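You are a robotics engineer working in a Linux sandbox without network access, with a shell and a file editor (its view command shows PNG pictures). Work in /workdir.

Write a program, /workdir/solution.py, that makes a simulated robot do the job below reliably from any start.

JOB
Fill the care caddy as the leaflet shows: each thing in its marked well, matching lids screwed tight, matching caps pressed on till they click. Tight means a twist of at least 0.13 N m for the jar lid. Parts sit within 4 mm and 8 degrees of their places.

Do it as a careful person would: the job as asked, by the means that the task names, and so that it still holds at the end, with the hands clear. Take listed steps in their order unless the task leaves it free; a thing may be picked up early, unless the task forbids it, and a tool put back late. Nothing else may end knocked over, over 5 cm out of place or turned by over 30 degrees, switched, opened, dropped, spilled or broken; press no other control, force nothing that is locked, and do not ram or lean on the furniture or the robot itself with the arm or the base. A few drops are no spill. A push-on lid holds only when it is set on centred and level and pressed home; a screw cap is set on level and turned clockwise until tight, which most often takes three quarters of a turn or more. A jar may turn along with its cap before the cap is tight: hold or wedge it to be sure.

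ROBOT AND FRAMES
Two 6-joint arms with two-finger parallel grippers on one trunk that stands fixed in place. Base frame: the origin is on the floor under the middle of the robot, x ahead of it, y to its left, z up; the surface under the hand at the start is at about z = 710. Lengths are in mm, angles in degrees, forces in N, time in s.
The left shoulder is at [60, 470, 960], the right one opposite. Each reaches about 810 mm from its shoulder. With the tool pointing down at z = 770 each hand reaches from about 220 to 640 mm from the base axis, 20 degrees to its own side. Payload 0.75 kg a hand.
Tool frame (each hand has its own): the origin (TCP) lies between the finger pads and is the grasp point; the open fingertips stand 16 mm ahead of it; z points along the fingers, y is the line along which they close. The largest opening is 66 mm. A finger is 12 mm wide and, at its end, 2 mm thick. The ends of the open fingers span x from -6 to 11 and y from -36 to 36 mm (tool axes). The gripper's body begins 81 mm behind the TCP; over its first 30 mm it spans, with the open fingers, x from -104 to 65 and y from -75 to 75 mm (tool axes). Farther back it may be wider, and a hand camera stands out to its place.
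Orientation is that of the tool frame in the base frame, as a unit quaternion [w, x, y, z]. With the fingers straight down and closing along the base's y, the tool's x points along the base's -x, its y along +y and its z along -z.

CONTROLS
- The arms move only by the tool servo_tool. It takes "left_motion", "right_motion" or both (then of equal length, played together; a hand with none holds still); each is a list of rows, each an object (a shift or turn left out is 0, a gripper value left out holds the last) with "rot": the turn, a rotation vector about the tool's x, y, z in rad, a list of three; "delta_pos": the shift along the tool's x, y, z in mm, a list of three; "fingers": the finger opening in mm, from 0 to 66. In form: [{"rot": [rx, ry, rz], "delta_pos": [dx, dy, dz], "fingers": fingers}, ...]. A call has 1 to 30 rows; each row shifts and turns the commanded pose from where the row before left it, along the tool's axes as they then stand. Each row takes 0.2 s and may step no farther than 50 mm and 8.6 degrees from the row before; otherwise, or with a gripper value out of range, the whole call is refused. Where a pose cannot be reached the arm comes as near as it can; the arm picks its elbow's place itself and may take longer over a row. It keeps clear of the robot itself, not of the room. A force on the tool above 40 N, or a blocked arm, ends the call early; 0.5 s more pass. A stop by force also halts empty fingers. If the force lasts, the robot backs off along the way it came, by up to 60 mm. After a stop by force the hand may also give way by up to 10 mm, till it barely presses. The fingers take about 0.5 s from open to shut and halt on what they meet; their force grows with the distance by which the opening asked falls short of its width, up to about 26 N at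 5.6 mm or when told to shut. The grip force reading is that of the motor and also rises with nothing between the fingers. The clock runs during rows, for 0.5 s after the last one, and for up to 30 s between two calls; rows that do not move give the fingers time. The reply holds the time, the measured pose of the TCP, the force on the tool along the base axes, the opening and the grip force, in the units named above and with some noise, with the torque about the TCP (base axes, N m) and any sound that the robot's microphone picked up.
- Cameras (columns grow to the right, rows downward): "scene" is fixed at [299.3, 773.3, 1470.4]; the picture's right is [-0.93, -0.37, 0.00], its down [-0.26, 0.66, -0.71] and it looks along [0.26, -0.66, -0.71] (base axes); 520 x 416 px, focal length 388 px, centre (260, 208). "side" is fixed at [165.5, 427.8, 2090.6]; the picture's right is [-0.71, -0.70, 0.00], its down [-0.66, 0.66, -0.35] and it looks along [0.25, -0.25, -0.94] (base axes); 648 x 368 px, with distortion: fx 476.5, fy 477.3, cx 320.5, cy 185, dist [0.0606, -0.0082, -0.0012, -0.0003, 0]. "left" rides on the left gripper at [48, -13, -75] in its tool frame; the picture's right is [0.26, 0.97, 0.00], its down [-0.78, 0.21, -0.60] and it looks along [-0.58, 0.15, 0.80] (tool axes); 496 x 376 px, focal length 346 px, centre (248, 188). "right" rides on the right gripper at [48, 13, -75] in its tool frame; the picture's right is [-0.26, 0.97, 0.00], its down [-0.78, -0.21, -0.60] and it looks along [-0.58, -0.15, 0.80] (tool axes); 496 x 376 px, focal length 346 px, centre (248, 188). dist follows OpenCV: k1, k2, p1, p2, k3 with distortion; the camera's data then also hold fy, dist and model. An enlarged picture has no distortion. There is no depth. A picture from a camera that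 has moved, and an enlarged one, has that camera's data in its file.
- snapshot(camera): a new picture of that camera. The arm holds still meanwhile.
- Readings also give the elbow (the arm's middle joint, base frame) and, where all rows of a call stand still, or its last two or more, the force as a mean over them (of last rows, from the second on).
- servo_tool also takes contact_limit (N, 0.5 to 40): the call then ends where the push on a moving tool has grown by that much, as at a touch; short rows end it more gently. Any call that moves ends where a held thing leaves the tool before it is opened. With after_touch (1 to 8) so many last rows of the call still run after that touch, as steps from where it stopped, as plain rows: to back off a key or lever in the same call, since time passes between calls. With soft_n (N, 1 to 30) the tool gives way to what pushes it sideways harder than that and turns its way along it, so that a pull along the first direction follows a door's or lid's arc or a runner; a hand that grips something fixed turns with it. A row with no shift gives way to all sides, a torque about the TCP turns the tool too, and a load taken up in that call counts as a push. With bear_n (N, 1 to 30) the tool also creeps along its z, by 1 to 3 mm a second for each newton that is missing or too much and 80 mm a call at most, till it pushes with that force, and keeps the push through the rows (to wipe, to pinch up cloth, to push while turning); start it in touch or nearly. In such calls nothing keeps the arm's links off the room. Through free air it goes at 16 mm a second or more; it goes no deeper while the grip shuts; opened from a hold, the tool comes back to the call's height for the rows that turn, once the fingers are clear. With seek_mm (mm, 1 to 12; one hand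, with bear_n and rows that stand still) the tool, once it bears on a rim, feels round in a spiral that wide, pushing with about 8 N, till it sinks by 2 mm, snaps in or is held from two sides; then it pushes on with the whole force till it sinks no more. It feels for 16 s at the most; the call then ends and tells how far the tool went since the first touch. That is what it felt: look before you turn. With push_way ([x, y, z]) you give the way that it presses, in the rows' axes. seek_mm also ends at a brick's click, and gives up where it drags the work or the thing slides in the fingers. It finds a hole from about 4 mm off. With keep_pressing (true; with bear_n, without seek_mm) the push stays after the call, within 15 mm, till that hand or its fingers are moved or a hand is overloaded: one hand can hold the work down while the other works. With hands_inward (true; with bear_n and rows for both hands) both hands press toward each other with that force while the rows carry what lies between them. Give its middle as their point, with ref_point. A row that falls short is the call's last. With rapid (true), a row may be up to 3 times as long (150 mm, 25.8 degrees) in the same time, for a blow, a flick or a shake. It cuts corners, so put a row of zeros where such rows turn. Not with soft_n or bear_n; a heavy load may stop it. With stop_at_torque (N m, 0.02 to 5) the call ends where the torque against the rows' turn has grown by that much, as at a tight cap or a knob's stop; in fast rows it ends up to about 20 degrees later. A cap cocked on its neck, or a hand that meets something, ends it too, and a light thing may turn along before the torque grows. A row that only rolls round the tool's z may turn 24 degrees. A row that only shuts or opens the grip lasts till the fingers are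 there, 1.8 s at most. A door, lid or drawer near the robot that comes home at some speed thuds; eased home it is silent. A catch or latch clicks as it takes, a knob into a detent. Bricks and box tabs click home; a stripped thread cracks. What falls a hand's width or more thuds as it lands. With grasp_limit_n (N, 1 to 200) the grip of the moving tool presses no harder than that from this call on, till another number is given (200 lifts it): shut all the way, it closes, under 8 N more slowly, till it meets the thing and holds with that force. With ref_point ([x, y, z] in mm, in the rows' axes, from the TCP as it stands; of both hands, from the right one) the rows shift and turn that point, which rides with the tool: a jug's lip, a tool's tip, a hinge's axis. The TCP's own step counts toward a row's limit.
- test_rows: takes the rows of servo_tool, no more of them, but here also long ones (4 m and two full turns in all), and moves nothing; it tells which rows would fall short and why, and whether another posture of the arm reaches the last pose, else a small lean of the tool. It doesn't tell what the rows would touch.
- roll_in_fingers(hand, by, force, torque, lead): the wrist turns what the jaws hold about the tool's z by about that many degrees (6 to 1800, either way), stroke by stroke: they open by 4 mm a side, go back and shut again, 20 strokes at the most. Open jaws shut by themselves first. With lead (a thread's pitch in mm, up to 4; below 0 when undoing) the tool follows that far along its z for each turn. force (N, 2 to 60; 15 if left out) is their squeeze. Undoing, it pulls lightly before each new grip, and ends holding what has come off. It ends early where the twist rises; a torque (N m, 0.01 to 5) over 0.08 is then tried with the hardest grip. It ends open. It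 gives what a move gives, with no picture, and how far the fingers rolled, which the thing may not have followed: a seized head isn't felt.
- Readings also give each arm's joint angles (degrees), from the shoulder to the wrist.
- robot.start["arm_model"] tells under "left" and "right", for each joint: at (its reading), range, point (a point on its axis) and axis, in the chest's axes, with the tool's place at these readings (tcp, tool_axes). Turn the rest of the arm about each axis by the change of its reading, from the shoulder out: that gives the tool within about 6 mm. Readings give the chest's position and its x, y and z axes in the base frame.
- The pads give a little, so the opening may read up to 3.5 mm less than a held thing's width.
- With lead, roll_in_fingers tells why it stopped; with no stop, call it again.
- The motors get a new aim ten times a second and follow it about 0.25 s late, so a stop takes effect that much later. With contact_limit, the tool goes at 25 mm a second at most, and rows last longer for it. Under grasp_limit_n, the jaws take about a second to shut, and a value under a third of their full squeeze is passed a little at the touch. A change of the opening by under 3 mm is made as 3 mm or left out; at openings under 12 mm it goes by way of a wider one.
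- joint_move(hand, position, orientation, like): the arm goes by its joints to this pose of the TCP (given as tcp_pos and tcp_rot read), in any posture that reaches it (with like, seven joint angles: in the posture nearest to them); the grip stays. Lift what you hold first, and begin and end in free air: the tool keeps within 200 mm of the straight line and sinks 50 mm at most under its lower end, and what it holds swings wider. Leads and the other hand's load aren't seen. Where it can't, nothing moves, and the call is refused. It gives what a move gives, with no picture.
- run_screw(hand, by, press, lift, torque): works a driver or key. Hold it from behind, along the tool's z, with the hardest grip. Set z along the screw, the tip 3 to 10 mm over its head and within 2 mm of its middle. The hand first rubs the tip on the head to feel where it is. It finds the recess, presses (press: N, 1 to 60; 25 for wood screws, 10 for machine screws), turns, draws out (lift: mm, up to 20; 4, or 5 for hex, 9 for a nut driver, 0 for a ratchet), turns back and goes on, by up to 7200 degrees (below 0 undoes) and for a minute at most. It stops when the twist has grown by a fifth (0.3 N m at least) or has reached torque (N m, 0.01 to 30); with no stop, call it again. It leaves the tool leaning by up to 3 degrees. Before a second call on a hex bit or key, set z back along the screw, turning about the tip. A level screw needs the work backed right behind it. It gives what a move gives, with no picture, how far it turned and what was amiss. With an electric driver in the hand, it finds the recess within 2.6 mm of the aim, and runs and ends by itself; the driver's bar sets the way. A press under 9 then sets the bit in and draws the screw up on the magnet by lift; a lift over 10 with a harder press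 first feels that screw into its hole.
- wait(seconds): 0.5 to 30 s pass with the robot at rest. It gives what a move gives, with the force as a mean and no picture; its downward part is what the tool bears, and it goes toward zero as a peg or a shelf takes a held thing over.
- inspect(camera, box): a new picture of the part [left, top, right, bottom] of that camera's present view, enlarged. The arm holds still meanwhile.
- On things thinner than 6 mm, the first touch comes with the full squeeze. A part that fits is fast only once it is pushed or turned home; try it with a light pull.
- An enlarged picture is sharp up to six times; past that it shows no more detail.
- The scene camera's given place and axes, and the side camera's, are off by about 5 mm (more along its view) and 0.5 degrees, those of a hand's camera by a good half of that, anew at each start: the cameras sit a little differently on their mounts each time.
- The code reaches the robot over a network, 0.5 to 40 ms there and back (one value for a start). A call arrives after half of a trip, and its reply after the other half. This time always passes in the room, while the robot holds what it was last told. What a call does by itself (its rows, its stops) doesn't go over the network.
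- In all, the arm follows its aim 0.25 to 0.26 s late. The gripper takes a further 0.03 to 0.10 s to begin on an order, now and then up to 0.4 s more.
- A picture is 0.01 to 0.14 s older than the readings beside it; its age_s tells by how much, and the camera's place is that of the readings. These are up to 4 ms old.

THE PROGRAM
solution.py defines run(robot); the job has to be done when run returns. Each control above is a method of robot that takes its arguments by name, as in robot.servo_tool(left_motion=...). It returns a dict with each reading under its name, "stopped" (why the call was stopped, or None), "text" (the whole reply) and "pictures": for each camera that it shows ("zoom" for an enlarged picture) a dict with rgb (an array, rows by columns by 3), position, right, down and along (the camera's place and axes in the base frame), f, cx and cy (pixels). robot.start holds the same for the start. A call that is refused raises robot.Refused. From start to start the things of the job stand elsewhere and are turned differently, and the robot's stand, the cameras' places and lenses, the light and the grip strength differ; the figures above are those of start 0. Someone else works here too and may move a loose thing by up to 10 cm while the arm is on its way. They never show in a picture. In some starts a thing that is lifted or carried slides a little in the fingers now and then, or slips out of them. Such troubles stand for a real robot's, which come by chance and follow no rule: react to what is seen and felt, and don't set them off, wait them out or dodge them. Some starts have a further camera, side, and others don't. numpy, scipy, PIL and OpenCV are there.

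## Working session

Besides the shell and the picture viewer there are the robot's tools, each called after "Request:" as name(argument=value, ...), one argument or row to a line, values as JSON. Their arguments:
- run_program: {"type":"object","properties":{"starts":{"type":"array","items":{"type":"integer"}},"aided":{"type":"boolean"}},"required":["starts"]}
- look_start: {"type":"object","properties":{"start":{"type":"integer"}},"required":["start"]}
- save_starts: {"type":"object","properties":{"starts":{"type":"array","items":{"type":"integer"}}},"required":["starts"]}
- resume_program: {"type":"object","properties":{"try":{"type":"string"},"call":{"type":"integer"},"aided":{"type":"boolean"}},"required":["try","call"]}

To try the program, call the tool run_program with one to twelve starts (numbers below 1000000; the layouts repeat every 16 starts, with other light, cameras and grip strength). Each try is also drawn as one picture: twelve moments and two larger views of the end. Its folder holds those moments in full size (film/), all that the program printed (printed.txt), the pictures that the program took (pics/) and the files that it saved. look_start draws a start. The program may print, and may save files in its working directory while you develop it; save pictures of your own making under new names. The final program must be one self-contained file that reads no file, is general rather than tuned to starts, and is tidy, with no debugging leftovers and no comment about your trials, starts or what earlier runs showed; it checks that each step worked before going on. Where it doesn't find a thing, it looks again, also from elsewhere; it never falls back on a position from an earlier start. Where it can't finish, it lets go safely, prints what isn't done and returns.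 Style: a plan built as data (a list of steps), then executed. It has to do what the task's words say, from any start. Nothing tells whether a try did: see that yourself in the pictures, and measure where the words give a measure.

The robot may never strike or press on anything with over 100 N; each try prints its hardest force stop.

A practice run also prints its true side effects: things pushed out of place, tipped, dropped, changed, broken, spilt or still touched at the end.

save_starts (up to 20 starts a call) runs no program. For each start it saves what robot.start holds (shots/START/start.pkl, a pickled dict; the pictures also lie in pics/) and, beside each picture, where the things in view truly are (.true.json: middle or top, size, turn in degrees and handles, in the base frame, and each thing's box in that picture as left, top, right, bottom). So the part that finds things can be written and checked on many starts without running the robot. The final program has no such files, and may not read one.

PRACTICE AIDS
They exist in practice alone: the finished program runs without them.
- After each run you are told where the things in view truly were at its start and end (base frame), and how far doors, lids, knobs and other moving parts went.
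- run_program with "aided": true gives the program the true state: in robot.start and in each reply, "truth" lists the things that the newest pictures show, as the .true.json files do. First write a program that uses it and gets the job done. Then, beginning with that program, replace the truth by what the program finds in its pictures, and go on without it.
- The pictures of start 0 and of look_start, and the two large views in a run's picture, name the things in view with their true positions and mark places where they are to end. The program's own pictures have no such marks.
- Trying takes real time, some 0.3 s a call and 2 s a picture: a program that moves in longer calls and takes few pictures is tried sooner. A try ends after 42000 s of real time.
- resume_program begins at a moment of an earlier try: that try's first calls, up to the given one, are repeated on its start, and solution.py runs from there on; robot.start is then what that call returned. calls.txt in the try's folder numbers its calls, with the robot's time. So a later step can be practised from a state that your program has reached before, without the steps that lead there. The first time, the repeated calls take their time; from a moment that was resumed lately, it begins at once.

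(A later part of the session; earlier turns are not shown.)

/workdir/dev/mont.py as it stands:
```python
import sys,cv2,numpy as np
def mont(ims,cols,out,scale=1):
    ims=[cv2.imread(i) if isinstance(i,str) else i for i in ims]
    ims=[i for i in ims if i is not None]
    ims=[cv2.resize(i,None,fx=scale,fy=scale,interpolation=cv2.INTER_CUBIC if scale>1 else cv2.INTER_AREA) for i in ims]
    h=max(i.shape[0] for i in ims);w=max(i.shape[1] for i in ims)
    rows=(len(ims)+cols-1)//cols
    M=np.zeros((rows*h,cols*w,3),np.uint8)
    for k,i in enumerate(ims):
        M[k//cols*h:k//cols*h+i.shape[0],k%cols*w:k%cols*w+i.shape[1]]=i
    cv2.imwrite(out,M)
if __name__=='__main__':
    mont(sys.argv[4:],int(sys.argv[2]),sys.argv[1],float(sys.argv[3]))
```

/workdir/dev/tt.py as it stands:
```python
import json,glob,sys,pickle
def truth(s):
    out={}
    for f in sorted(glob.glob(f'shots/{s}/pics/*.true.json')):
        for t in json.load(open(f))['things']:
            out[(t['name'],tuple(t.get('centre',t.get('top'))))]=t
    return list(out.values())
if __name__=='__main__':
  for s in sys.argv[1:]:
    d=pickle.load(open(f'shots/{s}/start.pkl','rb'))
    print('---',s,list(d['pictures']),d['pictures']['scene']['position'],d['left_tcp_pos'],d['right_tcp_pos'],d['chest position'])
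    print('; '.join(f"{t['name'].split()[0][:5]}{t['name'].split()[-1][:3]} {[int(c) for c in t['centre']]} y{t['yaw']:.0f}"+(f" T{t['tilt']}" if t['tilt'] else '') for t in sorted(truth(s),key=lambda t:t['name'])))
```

```bash
cd /workdir; cat src/8_job.py
```

```text
# ---------------------------------------------------------------- handling the parts

# The offsets that are tried, in turn, where a part does not go in.
AIMS = [np.zeros(3)] * 3 + [rot_z(135 * k) @ [1.5 + k / 7, 0, 0] for k in range(8)]


class Handler(Scout):
    """Takes parts up, carries them and puts them down."""

    def approach(self, thing, aside):
        """Bring a hand before the part, till what it sees there bears out the grasp; returns the hop."""
        for _ in range(6):
            if self.caddy_lost:
                self.find_caddy()
            planner = Planner(self.world, self.arms, thing)
            hop = planner.hop_aside() if aside else planner.next_hop()
            if hop is None and aside:
                break
            if hop is None:
                self.set_aside(self.hindrance(thing))
                continue
            arm, tool = hop.arm, thing.T @ hop.spin @ hop.grasp.tool
            log('hop', thing.name, arm.side, 'lean', lean_of(tool), 'open', hop.opening, None if hop.stop is None else hop.stop[:3, 3], planner.total)  #dbg
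            self.take_turn(arm)
            self.travel(arm, arm.reach(tool @ LOOK), hop.opening)
            self.confirm(thing, self.look(arm))
            if alike(tool, thing.T @ hop.spin @ hop.grasp.tool, 5, 6):
                return hop
        raise Trouble(f"no hand can take the {thing.name}")

    def hindrance(self, thing):
        """The neighbour that keeps the hands from the part or its goal, and can itself be moved."""
        world, places = self.world, np.array([thing.middle, self.world.goal(thing)[:3, 3]])
        gaps = {other: norm((places - other.middle)[:, :2]).min() for other in world.loose() if other is not thing}
        near = [other for other in sorted(gaps, key=gaps.get)[:4]
                if gaps[other] < 150 and Planner(world, self.arms, other).hop_aside()]
        if not near:
            raise Trouble("no hand can take it there")
        return next((other for other in near
                     if Planner(world, self.arms, thing, world.solids([thing, other])).next_hop()), near[0])

    @staticmethod
    def go_round(arm, tool):
        """From before a grasp, go in; returns whether the fingers got there without bearing on anything."""
        for start, allowed in ((60, 2.8), (28, 3.5), (28, 5.0)):
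            arm.slide([tool @ pose(-start * UP), tool @ pose(-14 * UP)])
            for k, back in enumerate((9, 5, 2, 0, 0, 0)):
                if arm.force[2] > 12:
                    return False
                if k > 3 and norm(arm.miss(tool, PAD)) < 2.2:
                    break
                aim = tool @ pose(-back * UP)
                arm.steer(aim, PAD, arm.miss(aim, PAD)[2])
                log('      in', arm.miss(aim, PAD), arm.force[2])  #dbg
            log('at grasp', arm.miss(tool, PAD), arm.force[2])  #dbg
            if norm(arm.miss(tool, PAD)) < allowed:
                return True
        return False

    def close_on(self, arm, tool, width, opening):
        """From before a grasp, go in and shut the fingers on something of that width."""
        if not self.go_round(arm, tool):
            self.let_go(arm, opening)
            raise Trouble("the fingers did not get round it")
        arm.set_fingers(0)
        arm.rest()
        log('closed', arm.width, width, arm.squeeze, arm.miss(tool, PAD))  #dbg
        if not -4.5 < arm.width - width < 0.5:
            self.let_go(arm, opening)
            raise Trouble("the fingers missed it")

    def pick(self, thing, aside=False):
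        """Take the part up; returns the arm that holds it."""
        hop = self.approach(thing, aside)
        arm, T = hop.arm, thing.T @ hop.spin
        self.close_on(arm, T @ hop.grasp.tool, hop.grasp.width, hop.opening)
        view, grip = self.look(arm), inverse(arm.tool) @ T
        grip[1, 3] = inverse(hop.grasp.tool)[1, 3]   # the fingers centre it
        thing.T = self.world.fit_held(thing, view.tool @ grip, view, 2, thing.tilt_doubt)
        arm.load, arm.grip, arm.hop, arm.origin = thing, inverse(view.tool) @ thing.T, hop, view.tool
        log('grip', self.world.shows(thing, thing.T, [view]), 'foot', (arm.grip - grip)[:3, 3], 'turn', np.degrees(rot_vector(arm.grip[:3, :3] @ grip[:3, :3].T)), 'w', arm.width)  #dbg
        draw(self.world, thing, thing.T, view, 'grip')  #dbg
        arm.lift(40)
        if arm.width < hop.grasp.width - 6:
            self.check_grip(arm)
        return arm

    def check_grip(self, arm):
        """Look at how the part sits in the hand, and at the caddy."""
        view, thing = self.look(arm), arm.load
        if arm.has_lost_load:
            raise Trouble("it has slipped out")
        thing.T = self.world.search_held(thing, thing.T, view)
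        grip = inverse(view.tool) @ thing.T  #dbg
        log('grip', self.world.shows(thing, thing.T, [view]), 'foot', (grip - arm.grip)[:3, 3], 'turn', np.degrees(rot_vector(grip[:3, :3] @ arm.grip[:3, :3].T)), 'w', arm.width)  #dbg
        draw(self.world, thing, thing.T, view, 'grip')  #dbg
        arm.grip = inverse(view.tool) @ thing.T
        self.watch_caddy(view)

    @staticmethod
    def let_go(arm, opening):
        arm.ease()
        if arm.load:
            arm.load.T, arm.load = arm.tool @ arm.grip, None
        arm.set_fingers(opening)
        arm.forget_lag()
        arm.slide([arm.tool @ BACK, arm.tool @ LOOK])

    def carry(self, arm, give_up=False):
        """Bring the held part over its goal or, if the grasp does not serve for that, over a free spot.

        Returns the pose in which it is to be set down, and whether that is its goal.
        """
        thing, (_, grasp, _, _, stop) = arm.load, arm.hop
        for _ in range(4):
            if self.caddy_lost:
                self.find_caddy()
            planner = Planner(self.world, self.arms, thing)
            if not alike(grasp.tool, inverse(arm.grip), 3.5, 4):
                grasp = grasp._replace(tool=inverse(arm.grip))
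            if give_up or np.isinf(planner.aimed(arm, grasp, stop)[0]):
                stop = planner.best_stop(arm, grasp)
            spin = planner.aimed(arm, grasp, stop)[1]
            if thing.shape is LID and stop is None:
                spin = next((pose(R=rot_z(-angle)) for angle in planner.stroke(arm, grasp)), spin)
            aim, grip = (self.world.goal(thing) if stop is None else stop) @ spin, arm.grip
            self.take_turn(arm)
            self.travel(arm, arm.reach(shifted(aim @ grasp.tool, 45 * UP)))
            self.calibration.loosen(0.4, 0.1)
            self.check_grip(arm)
            if not self.caddy_lost and alike(grip, arm.grip, 4, 4):
                return (self.world.goal(thing) if stop is None else stop) @ spin, stop is None
        raise Trouble("it keeps shifting in the fingers")

    def set_down(self, arm, T):
        thing, tool = arm.load, T @ inverse(arm.grip)
        arm.slide([shifted(tool, 14 * UP)])
        arm.sink(tool, apply(arm.grip, thing.shape.middle), -10, 2.5)
        trace('set down', arm, T)  #dbg
        self.let_go(arm, arm.hop.grasp.width + 14)
        thing.T = shifted(T, (thing.middle - apply(T, thing.shape.middle)) * [1, 1, 0])
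        self.confirm(thing, self.look(arm))

    def set_aside(self, thing):
        arm = self.pick(thing, aside=True)
        self.set_down(arm, self.carry(arm)[0])

    def put(self, thing, rim, home):
        """Take the part to its goal, by way of free spots where need be; returns the arm and the tool's due pose."""
        for _ in range(7):
            arm = self.pick(thing)
            T, arrived = self.carry(arm)
            if arrived:
                tool = self.lower(arm, inverse(self.world.goal(thing)) @ T, rim, home)
                arm.load, thing.placed, thing.T = None, True, self.world.goal(thing)
                return arm, tool
            self.set_down(arm, T)
        raise Trouble("it did not get there")

    def lower(self, arm, spin, rim, home):
        """Lower the held part past a rim at that height over its goal, till it rests no higher than home."""
        for offset in AIMS:
            T = self.world.goal(arm.load) @ spin  #dbg
            tool, foot = shifted(self.world.goal(arm.load) @ spin, offset) @ inverse(arm.grip), arm.grip[:3, 3]
            arm.slide([shifted(tool, (rim + 14) * UP)])
            for push in (3.5, 3.0):
                if arm.sink(tool, foot, -8, push) and arm.miss(tool, foot)[2] > home:
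                    arm.steer(tool, foot, 0)
                if arm.miss(tool, foot)[2] <= home:
                    trace('lowered', arm, T)  #dbg
                    return tool
            trace('stuck', arm, T)  #dbg
            arm.ease()
            arm.slide([shifted(tool, (rim + 22) * UP)])
            self.calibration.loosen(1.5, 0.4)
            self.check_grip(arm)
            if self.caddy_lost or angle_between(arm.load.T[:3, 2], UP) > 6:
                break
        raise Trouble("it does not go in")

    def release(self, arm, thing):
        """Let the part go at its goal and see that it sits there."""
        self.let_go(arm, arm.width + 9)
        self.calibration.loosen(1.5, 0.4)
        self.confirm_in_place(thing, self.look(arm))

    def push_home(self, thing, limit):
        """Press on the top of a part at its goal with the fingertips; returns how far over its goal it ends."""
        arm, tool, tip = Planner(self.world, self.arms, thing).best_push()
        self.take_turn(arm)
        self.travel(arm, arm.reach(shifted(tool, 30 * UP)), 8)
        arm.slide([shifted(tool, 16 * UP)])
        arm.sink(tool, tip, -8)
        arm.press(tool, tip, -7, limit)
        height = arm.miss(tool, tip)[2]
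        log('pushed', thing.name, height, arm.force, arm.clicked)  #dbg
        arm.ease()
        arm.lift(40)
        return height

    def recover(self):
        """After trouble: note what has been dropped, get the hands out of the clutter and empty them."""
        for arm in self.arms:
            arm.rest()
            if arm.load:
                arm.load.T = arm.tool @ arm.grip
            if arm.has_lost_load:
                arm.load.lose()
                arm.load = None
            if arm.tool[2, 3] < 850:
                arm.ease()
                if not arm.load and arm.squeeze > 5:
                    arm.set_fingers(arm.width + 10)
                arm.lift(50)
        for arm in self.arms:
            if arm.load:
                try:
                    self.check_grip(arm)
                    self.set_down(arm, self.carry(arm, give_up=True)[0])
                except Trouble:
                    if arm.load and not arm.has_lost_load:
                        self.put_back(arm)
                    raise

    def put_back(self, arm):
        """The last resort: return to where the part was taken up, come down till it bears, and let go."""
        thing = arm.load
        self.take_turn(arm)
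        self.travel(arm, arm.reach(shifted(arm.origin, 45 * UP)))
        arm.sink(arm.origin, PAD, -2, 2.5)
        self.let_go(arm, arm.hop.opening)
        thing.lose()


# ---------------------------------------------------------------- the job

STIFF = 0.2               # growth of the twist at which a quick stroke ends, in N m
FIRM, TIGHT = 0.33, 0.5   # lasting and peak twist as read, of which about 0.15 N m is the arm's own friction
DRAW = np.array([-50.0, 0, 0])   # the way of the fingers when they draw the caddy; it follows by less


class Job(Handler):
    """The kinds of step, and the working through of a plan."""

    troubled = drawn = False

    def seat(self, thing):
        """Put a part into its well."""
        short = True
        if not thing.placed:
            arm, tool = self.put(thing, WELL_DEPTH, WELL_DEPTH / 2)
            short = arm.miss(tool, arm.grip[:3, 3])[2] > 3
            self.release(arm, thing)
        if short and self.push_home(thing, 10) > 4:
            thing.placed = False
            raise Trouble("it is stuck in its well")

    def screw_on(self, lid):
        """Set a lid on its jar and turn it, stroke by stroke, till it has proved tight in several grips."""
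        if not lid.placed:
            arm, _ = self.put(lid, THREAD_RISE + 3.5, THREAD_RISE)
            angles = Planner(self.world, self.arms, lid).stroke(arm, arm.hop.grasp)
            lid.turned = self.turn(arm, (arm.tool @ arm.grip)[:3, 3], max(5 * len(angles) - 5, 30), 3)[0]
            self.release(arm, lid)
        proofs = 0
        while lid.turned < 2 * THREAD_TURN:
            arm, grasp, angles = Planner(self.world, self.arms, lid).best_stroke()
            log('stroke', arm.side, lean_of(grasp.tool), np.ptp(angles))  #dbg
            grasp = pose(2.5 * UP, rot_z(-angles[0])) @ grasp.tool
            self.take_turn(arm)
            self.travel(arm, arm.reach(lid.T @ grasp @ LOOK), 50)
            self.confirm_in_place(lid, self.look(arm))
            self.close_on(arm, lid.T @ grasp, 38, 50)
            angle, tight = self.turn(arm, lid.T[:3, 3], np.ptp(angles), 0)
            lid.turned += max(angle, 20 * (not tight), 5)
            self.release(arm, lid)
            proofs = (proofs * (angle < 40) + 1) * tight
            if proofs >= (2 if lid.turned > 0.9 * THREAD_TURN else 4):
                return
        lid.placed = False
        raise Trouble("its thread does not take")

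    @staticmethod
    def turn(arm, axis, angle, drop):
        """Turn a gripped lid clockwise along its thread; returns how far it went and whether it is tight there."""
        start, twists = arm.tool, []

        def went():
            return (20 - heading((arm.tool[:3, :3] @ start[:3, :3].T)[:, 0])) % 360 - 20

        def route(step, last):
            tools = (pose(axis - (drop + THREAD_PITCH * part / 360) * UP, rot_z(-part)) @ pose(-axis) @ start
                     for part in np.arange(went() + step, last, step))
            return list(takewhile(lambda q: q is not None, (arm.solve(tool, -2) for tool in tools)))

        ahead = route(5, angle + 2)
        if not ahead or arm.follow(arm.paced(ahead, 8), free=False, stop_at_torque=STIFF):
            log('turned', went(), 'of', angle, 'M', arm.moment, 'F', arm.force, 'off', apply(arm.tool @ inverse(start), axis) - axis, arm.width)  #dbg
            return went(), False
        if "left the tool" in arm.stopped:   # the pads have been slipping round it
            log('turned', max(went() - 90, 0), 'of', angle, 'TIGHT [0.0] slipping')  #dbg
            return max(went() - 90, 0), True
        if "torque" not in arm.stopped:
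            raise Trouble(f"the {arm.side} arm was stopped: {arm.stopped}")
        log('   stiff at', went())  #dbg
        for q in route(1.5, angle + 8)[:12]:
            arm.follow([q], free=False)
            twists.append(arm.moment[2])
            if twists[-1] > TIGHT:
                break
        tight = max(twists, default=0) > TIGHT or sum(sorted(twists)[-4:]) / 4 > FIRM
        log('turned', went(), 'of', angle, 'TIGHT' if tight else 'SLACK', np.array(twists), 'F', arm.force, 'off', apply(arm.tool @ inverse(start), axis) - axis, arm.width)  #dbg
        return went(), tight

    def press_on(self, cap):
        """Set a cap on its bottle and press it till it clicks."""
        if not cap.placed:
            arm, tool = self.put(cap, 20, 4.5)
            arm.press(tool, arm.grip[:3, 3], -3, 16)
            self.release(arm, cap)
        for limit in (29, 34):
            if not self.clicked:
                self.push_home(cap, limit)
        if not self.clicked:
            cap.placed = False
            raise Trouble("it did not click")

    @property
    def clicked(self):
        return any(arm.clicked for arm in self.arms)

    def make_room(self, plan):
        """Draw the caddy nearer if a well is hard to reach, and move out what the filled caddy would box in."""
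        world = self.world
        things = [world.things[step.part] for step in plan]

        def later(thing):
            return Planner(world, self.arms, thing, world.filled(things[:things.index(thing)]))

        if not self.drawn and any(later(thing).placing.min() > 7 for thing in things):
            self.draw_caddy()
        for thing in world.loose():
            if later(thing).picking[0].min() > 6:
                self.set_aside(thing)

    def draw_caddy(self):
        """Clear the caddy's way, hook the shut fingers into an empty well and draw it toward the robot."""
        for thing in self.world.loose() * 2:
            corners = apply(inverse(shifted(self.world.caddy, DRAW)) @ thing.T, thing.shape.corners)
            if CADDY.distance(corners * [1, 1, 0] + CADDY.middle).min() < 10:
                self.set_aside(thing)
        arm, tool = best_hook(self.world, self.arms, DRAW)
        self.take_turn(arm)
        self.travel(arm, arm.reach(shifted(tool, 45 * UP)), 0)
        arm.slide([shifted(tool, 22 * UP)])
        if arm.sink(tool, TIPS.mean(0), 0, 5):
            raise Trouble("the fingers did not enter the well")
        self.drawn = self.caddy_lost = True
        arm.slide([shifted(tool, DRAW)], 4)
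        log('drawn', arm.miss(tool, TIPS.mean(0)), arm.force, self.calibration.place)  #dbg
        arm.slide([shifted(tool, 0.9 * DRAW), shifted(tool, 0.9 * DRAW + 45 * UP)])
        self.find_caddy()

    def review(self):
        """Look the caddy over from above; a part that is plainly not in its place counts as lost."""
        views = self.views_of(self.calibration.caddy[:3, 3], self.arms, (-25, 25))
        covered = {thing.host for thing in self.world.things.values() if thing.placed}
        for thing in self.world.things.values():
            if thing.placed and thing.name not in covered and self.world.shows_in_place(thing, views) < 0.12:
                thing.lose()

    def attempt(self, what, action, *arguments):
        """Try an action, and after trouble try again; returns whether it worked."""
        for _ in range(6):
            try:
                if self.troubled:
                    self.recover()
                    self.troubled = False
                self.look_for_lost()
                action(*arguments)
                return True
            except Exception as trouble:   # whatever went wrong, the hands must still be made safe
                print(f"{what}: {trouble}")
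                if not isinstance(trouble, Trouble): import traceback; log('TROUBLE', traceback.format_exc())  #dbg
                log('TROUBLE', what, trouble)  #dbg
                self.troubled = True
        return False

    def carry_out(self, step):
        def act():
            if thing.T is not None:
                step.action(self, thing)
                thing.done = True

        thing = self.world.things[step.part]
        if not thing.done and (not thing.host or self.world.things[thing.host].done):
            save(self, step.part)  #dbg
            thing.sought = False
            for arm in self.arms:
                arm.clicked = False
            self.attempt(step.part, act)

    def work(self, plan):
        self.attempt("making room", self.make_room, plan)
        for _ in range(2):
            if self.undone:
                for step in plan:
                    self.carry_out(step)
                self.attempt("looking it over", self.review)

    @property
    def undone(self):
        return [name for name, thing in self.world.things.items() if not thing.done]


Step = namedtuple("Step", "action part")
PLAN = [
    *(Step(Job.seat, f"{colour} jar") for colour in ("purple", "teal", "yellow")),
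    *(Step(Job.screw_on, f"{colour} lid") for colour in ("purple", "teal", "yellow")),
    *(Step(Job.seat, f"{kind} brush") for kind in ("soft", "medium", "stiff")),
    Step(Job.seat, "suede eraser"),
    *(Step(Job.seat, f"{colour} dauber") for colour in ("white", "black", "red", "blue")),
    *(Step(Job.seat, f"{kind} bottle") for kind in ("cleaner", "protector", "freshener")),
    *(Step(Job.press_on, f"{colour} cap") for colour in ("green", "orange", "pink")),
]


def run(robot):
    job = Job(robot)
    if job.attempt("taking stock", job.take_stock):
        job.work(PLAN)
    job.attempt("withdrawing", job.withdraw)
    print("Not done: " + ", ".join(job.undone) if job.undone else "The caddy is filled.")
```

```bash
cd /workdir; cat dev/off.py; ls runs/036_start232/pics | head -40; cat runs/036_start232/printed.txt; ls shots | tr '\n' ' '
```

```text
import sys,pickle,time,json,glob,os
sys.path.insert(0,'/workdir/dev')
from sol import *
from mont import mont
np.set_printoptions(precision=2, suppress=True, linewidth=170)
class Fake:
    def __init__(s,start): s.start=start
def load(n):
    run=f'011_start{n}' if n<8 else f'012_start{n}'
    start,log,state=pickle.load(open(f'/workdir/runs/{run}/log.pkl','rb'))
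    r=Fake(start);arms=[Arm(r,'left'),Arm(r,'right')];views=[];cal=Calibration(arms);cal.state=state
    for side,q,w,pic,tag in log:
        a=arms[side=='right'];a.q=q;a.width=w;views.append(View(pic,a));views[-1].tag=tag
    for a in arms: cal.balance(a,[v for v in views if v.arm is a and v.tag=='cal'])
    for v in views: v.develop()
    return r,arms,cal,views
def truth(n):
    out={}
    for f in sorted(glob.glob(f'/workdir/shots/{n}/pics/*.true.json')):
        for t in json.load(open(f))['things']:
            out[(t['name'],tuple(t.get('centre',t.get('top'))))]=t
    return list(out.values())
_r=None
def stored(f):
    """world, thing, view, record of a pickled overlay"""
    global _r
    _r=_r or Fake(pickle.load(open('/workdir/shots/0/start.pkl','rb')));arms=[Arm(_r,'left'),Arm(_r,'right')];cal=Calibration(arms)
    d=pickle.load(open(f,'rb'));cal.state=d['state'];a=arms[d['side']=='right'];a.q=d['q'];a.width=d['width'];a.given_mount=d['given'];a.gain=d.get('gain',np.ones(3));a.grip=d['grip']
    w=World(cal);w.mat=d['mat']
    for k,T in d['things'].items(): w.things[k].T=T
    return w,w.things[d['name']],View(dict(rgb=d['rgb'],f=d['f'],cx=d['centre'][0]+.5,cy=d['centre'][1]+.5),a),d
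def survey(run):
    """arms, calibration and the first views of a run, from its saved pictures"""
    global _r
    from PIL import Image
    _r=_r or Fake(pickle.load(open('/workdir/shots/0/start.pkl','rb')));arms=[Arm(_r,'left'),Arm(_r,'right')];cal=Calibration(arms)
    d=pickle.load(open(min(glob.glob(f'{run}/state*.pkl'),key=lambda f:int(f.split('state')[-1][:-4])),'rb'))
    for a,x in zip(arms,d['arms']): a.given_mount=x[2]
    lines=open(f'{run}/log.txt').read().split('] find ')[0].splitlines()
    n=sum(' caddy ' in l for l in lines)
    files=sorted((f for f in glob.glob(f'{run}/pics/*.json') if not f.endswith('true.json') and '/000_' not in f),key=lambda f:int(os.path.basename(f).split('_')[0]))
    last=[l for l in lines if ' caddy ' in l][-1]; place=np.array([float(x) for x in last.split('[')[-1].strip(' ]').split()])
    recs=[]
    for f in files[:n]:
        p=json.load(open(f));p['rgb']=np.array(Image.open(f[:-4]+'png').convert('RGB'));a=arms['right' in os.path.basename(f)]
        recs.append((a,a.joints_for(camera_pose(p)@inverse(a.given_mount))[0],p))
    cal.state=np.r_[d['state'][:30],place];views=[]
    for a,q,p in recs: a.q=q;a.width=66;views.append(View(p,a))
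    for a in arms:
        mine=[v for v in views if v.arm is a]
        for k,v in enumerate(mine): v.tag='cal' if k<(9 if a.side=='left' else 8) else 'wide'
        cal.balance(a,[v for v in mine if v.tag=='cal'])
    for v in views: v.develop()
    return arms,cal,views,d
def state(run,call):
    """world and arms of a saved state"""
    global _r
    _r=_r or Fake(pickle.load(open('/workdir/shots/0/start.pkl','rb')));arms=[Arm(_r,'left'),Arm(_r,'right')];cal=Calibration(arms)
    d=pickle.load(open(f'/workdir/runs/{run}/state{call}.pkl','rb'));cal.state=d['state'];w=World(cal);w.mat=d['mat']
    for k,(T,done) in d['things'].items(): t=w.things[k];t.T=T;t.done=t.placed=done
    return w,arms
def plan_map(w,out,marks=()):
    r=Relief(w.furniture()+w.solids());h=np.clip((r.maps[0].astype(float)-10)*1.8,0,255).astype(np.uint8)
    im=cv2.applyColorMap(h,cv2.COLORMAP_TURBO)
    for p in marks: cv2.circle(im,(int(p[0]),int(p[1])+800),4,(255,255,255),-1)
    cv2.imwrite(out,im[200:1600,100:800].transpose(1,0,2)[::-1,::-1])
000_left.json
000_left.png
000_right.json
000_right.png
000_scene.json
000_scene.png
000_side.json
000_side.png
006_left.json
006_left.png
010_left.json
010_left.png
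014_left.json
014_left.png
018_left.json
018_left.png
022_left.json
022_left.png
026_left.json
026_left.png
030_left.json
030_left.png
034_left.json
034_left.png
038_left.json
038_left.png
042_left.json
042_left.png
045_left.json
045_left.png
049_left.json
049_left.png
052_left.json
052_left.png
056_left.json
056_left.png
059_left.json
059_left.png
063_left.json
063_left.png
purple lid: the left arm was stopped: stopped in row 30 (left hand): the held thing left the tool; the commanded pose is now the measured one
purple lid: the left arm cannot reach there
purple lid: the fingers missed it
purple lid: it does not sit in its place
purple lid: the purple lid is not where it was
yellow lid: the yellow lid is not where it was
yellow lid: no hand can take it there
yellow lid: no hand can take it there
yellow lid: no hand can take it there
yellow lid: no hand can take it there
yellow lid: no hand can take it there
yellow lid: no hand can take it there
yellow lid: no hand can take it there
yellow lid: no hand can take it there
yellow lid: no hand can take it there
yellow lid: no hand can take it there
yellow lid: no hand can take it there
Not done: yellow lid
0 1 10 100 101 102 103 104 105 106 107 108 109 11 110 111 112 113 114 115 116 117 118 119 12 120 121 122 123 124 125 126 127 128 129 13 130 131 132 133 134 135 136 137 138 139 14 140 141 142 143 144 145 146 147 148 149 15 150 151 152 153 154 155 156 157 158 159 2 3 4 5 6 7 8 9 
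```

```bash
cd /workdir; grep -n "find " runs/036_start232/log.txt | head -40; ls runs/036_start232/pics/*.png | head -45 | tr '\n' ' '; cat dev/mont.py; python3 dev/tt.py 8
```

```text
45:[135 198] find cleaner bottle 0.56 [468.63 407.14 763.1 ] [ 0. -0.  1.]
46:[135 198] find protector bottle 0.57 [551.57 348.11 763.16] [-0. -0.  1.]
47:[135 198] find freshener bottle 0.54 [596.12 421.12 763.24] [ 0. -0.  1.]
48:[135 198] find purple jar 0.56 [ 541.66 -249.63  738.24] [0. 0. 1.]
49:[135 198] find teal jar 0.56 [ 540.86 -325.14  737.73] [-0.  0.  1.]
50:[135 198] find yellow jar 0.45 [ 528.33 -167.51  738.18] [-0.  0.  1.]
51:[135 198] find purple lid 0.79 [285.79 -36.94 717.37] [ 0. -0.  1.]
52:[135 198] find teal lid 0.52 [ 380.64 -325.27  722.81] [-0.  0.  1.]
53:[135 198] find yellow lid 0.35 [ 539.54 -163.8   735.08] [0. 1. 0.]
54:[135 198] find green cap 0.63 [534.14 449.1  728.81] [ 0. -0.  1.]
55:[135 198] find orange cap 0.56 [466.48 469.87 726.5 ] [-0.   -0.26  0.97]
56:[135 198] find pink cap 0.74 [613.58 289.15 728.91] [-0.  0.  1.]
57:[135 198] find red dauber 0.58 [ 602.98 -329.7   754.32] [-0. -0.  1.]
58:[135 198] find blue dauber 0.58 [ 596.13 -200.12  754.94] [0. 0. 1.]
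59:[135 198] find medium brush 0.44 [341.56 370.2  733.57] [-0.09 -0.05  1.  ]
60:[135 198] find soft brush 0.65 [421.86 275.09 736.  ] [ 0. -0.  1.]
61:[135 198] find suede eraser 0.61 [ 436.4 -380.1  732.1] [ 0.16 -0.02  0.99]
62:[135 198] find white dauber 0.61 [ 603.15 -274.67  754.42] [-0. -0.  1.]
63:[135 198] find stiff brush 0.37 [439.18 351.53 735.69] [0. 0. 1.]
64:[135 198] find black dauber 0.33 [ 603.66 -164.06  754.35] [-0.  0.  1.]
224:[316 466] find purple lid 0.64 [461.24 122.48 751.03] [-0. -0. -1.]
328:[446 645] find purple lid 0.65 [458.02 165.98 751.  ] [-0.  0. -1.]
368:[495 770] find purple lid 0.86 [275.1   67.2  717.17] [ 0.  0. -1.]
607:[769 1262] find yellow lid 0.22 None None
665:[852 1363] find yellow lid 0.41 [462.57  25.31 741.73] [-0.09  0.54  0.84]
runs/036_start232/pics/000_left.png runs/036_start232/pics/000_right.png runs/036_start232/pics/000_scene.png runs/036_start232/pics/000_side.png runs/036_start232/pics/006_left.png runs/036_start232/pics/010_left.png runs/036_start232/pics/014_left.png runs/036_start232/pics/018_left.png runs/036_start232/pics/022_left.png runs/036_start232/pics/026_left.png runs/036_start232/pics/030_left.png runs/036_start232/pics/034_left.png runs/036_start232/pics/038_left.png runs/036_start232/pics/042_left.png runs/036_start232/pics/045_left.png runs/036_start232/pics/049_left.png runs/036_start232/pics/052_left.png runs/036_start232/pics/056_left.png runs/036_start232/pics/059_left.png runs/036_start232/pics/063_left.png runs/036_start232/pics/066_left.png runs/036_start232/pics/070_left.png runs/036_start232/pics/073_left.png runs/036_start232/pics/077_left.png runs/036_start232/pics/080_left.png runs/036_start232/pics/084_left.png runs/036_start232/pics/087_left.png runs/036_start232/pics/091_left.png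 runs/036_start232/pics/096_right.png runs/036_start232/pics/099_right.png runs/036_start232/pics/1001_left.png runs/036_start232/pics/1010_left.png runs/036_start232/pics/1014_left.png runs/036_start232/pics/1025_left.png runs/036_start232/pics/1029_right.png runs/036_start232/pics/1038_right.png runs/036_start232/pics/103_right.png runs/036_start232/pics/1042_right.png runs/036_start232/pics/1059_right.png runs/036_start232/pics/1063_right.png runs/036_start232/pics/1072_right.png runs/036_start232/pics/1077_right.png runs/036_start232/pics/107_right.png runs/036_start232/pics/1095_right.png runs/036_start232/pics/1098_right.png import sys,cv2,numpy as np
def mont(ims,cols,out,scale=1):
    ims=[cv2.imread(i) if isinstance(i,str) else i for i in ims]
    ims=[i for i in ims if i is not None]
    ims=[cv2.resize(i,None,fx=scale,fy=scale,interpolation=cv2.INTER_CUBIC if scale>1 else cv2.INTER_AREA) for i in ims]
    h=max(i.shape[0] for i in ims);w=max(i.shape[1] for i in ims)
    rows=(len(ims)+cols-1)//cols
    M=np.zeros((rows*h,cols*w,3),np.uint8)
    for k,i in enumerate(ims):
        M[k//cols*h:k//cols*h+i.shape[0],k%cols*w:k%cols*w+i.shape[1]]=i
    cv2.imwrite(out,M)
if __name__=='__main__':
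    mont(sys.argv[4:],int(sys.argv[2]),sys.argv[1],float(sys.argv[3]))
--- 8 ['scene', 'right', 'left', 'side'] [ 361.2  816.5 1439.1] [395.8, 129.4, 959.8] [329.9, -125.4, 1038.4] [0.0, 0.1, 960.1]
carecad [514, 50, 730] y-90; cleanbot [466, 406, 763] y-24; creamjar [538, -250, 738] y-90; creamjar [538, -325, 738] y-90; creamjar [525, -168, 738] y111; freshbot [594, 420, 763] y-90; mediubru [339, 369, 733] y-29 T5; paintdau [600, -275, 755] y-90; paintdau [600, -165, 755] y-90; paintdau [600, -330, 755] y-90; paintdau [593, -201, 755] y-5; protebot [549, 347, 763] y-144; softbru [419, 274, 736] y-149; spraycap [532, 448, 729] y21; stiffbru [437, 350, 736] y0; suedeera [433, -380, 732] y-93 T8
```

```bash
cd /workdir; python3 - <<'E'
import glob,os,sys
sys.path.insert(0,'dev')
from mont import mont
fs=sorted([f for f in glob.glob('runs/036_start232/pics/*_right.png')],key=lambda f:int(os.path.basename(f).split('_')[0]))
fs=[f for f in fs if 90<int(os.path.basename(f).split('_')[0])<136]
print(fs)
mont(fs[-12:],4,'v/a.png',0.8)
E
cat dev/t62.py
```

```text
['runs/036_start232/pics/096_right.png', 'runs/036_start232/pics/099_right.png', 'runs/036_start232/pics/103_right.png', 'runs/036_start232/pics/107_right.png', 'runs/036_start232/pics/110_right.png', 'runs/036_start232/pics/114_right.png', 'runs/036_start232/pics/117_right.png', 'runs/036_start232/pics/121_right.png', 'runs/036_start232/pics/124_right.png', 'runs/036_start232/pics/127_right.png', 'runs/036_start232/pics/131_right.png', 'runs/036_start232/pics/134_right.png']
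import sys; sys.path.insert(0,'/workdir/dev')
from off import *
for n in map(int,sys.argv[1:]):
    r,arms,cal,views=load(n);s=Scout.__new__(Scout);s.arms=arms;s.calibration=cal;s.world=w=World(cal);w.find_mat([v for v in views if v.tag!='cal'])
    out=[]
    for name in SEARCH_ORDER:
        t=w.things[name];s.find(t,views,*EVERYWHERE,0.12)
        if t.T is None: out.append(name+' MISSING')
        elif t.T[2,2]<0.9: out.append(f'{name} {t.T[2,2]:.1f}')
    print(n,out,flush=True)
```

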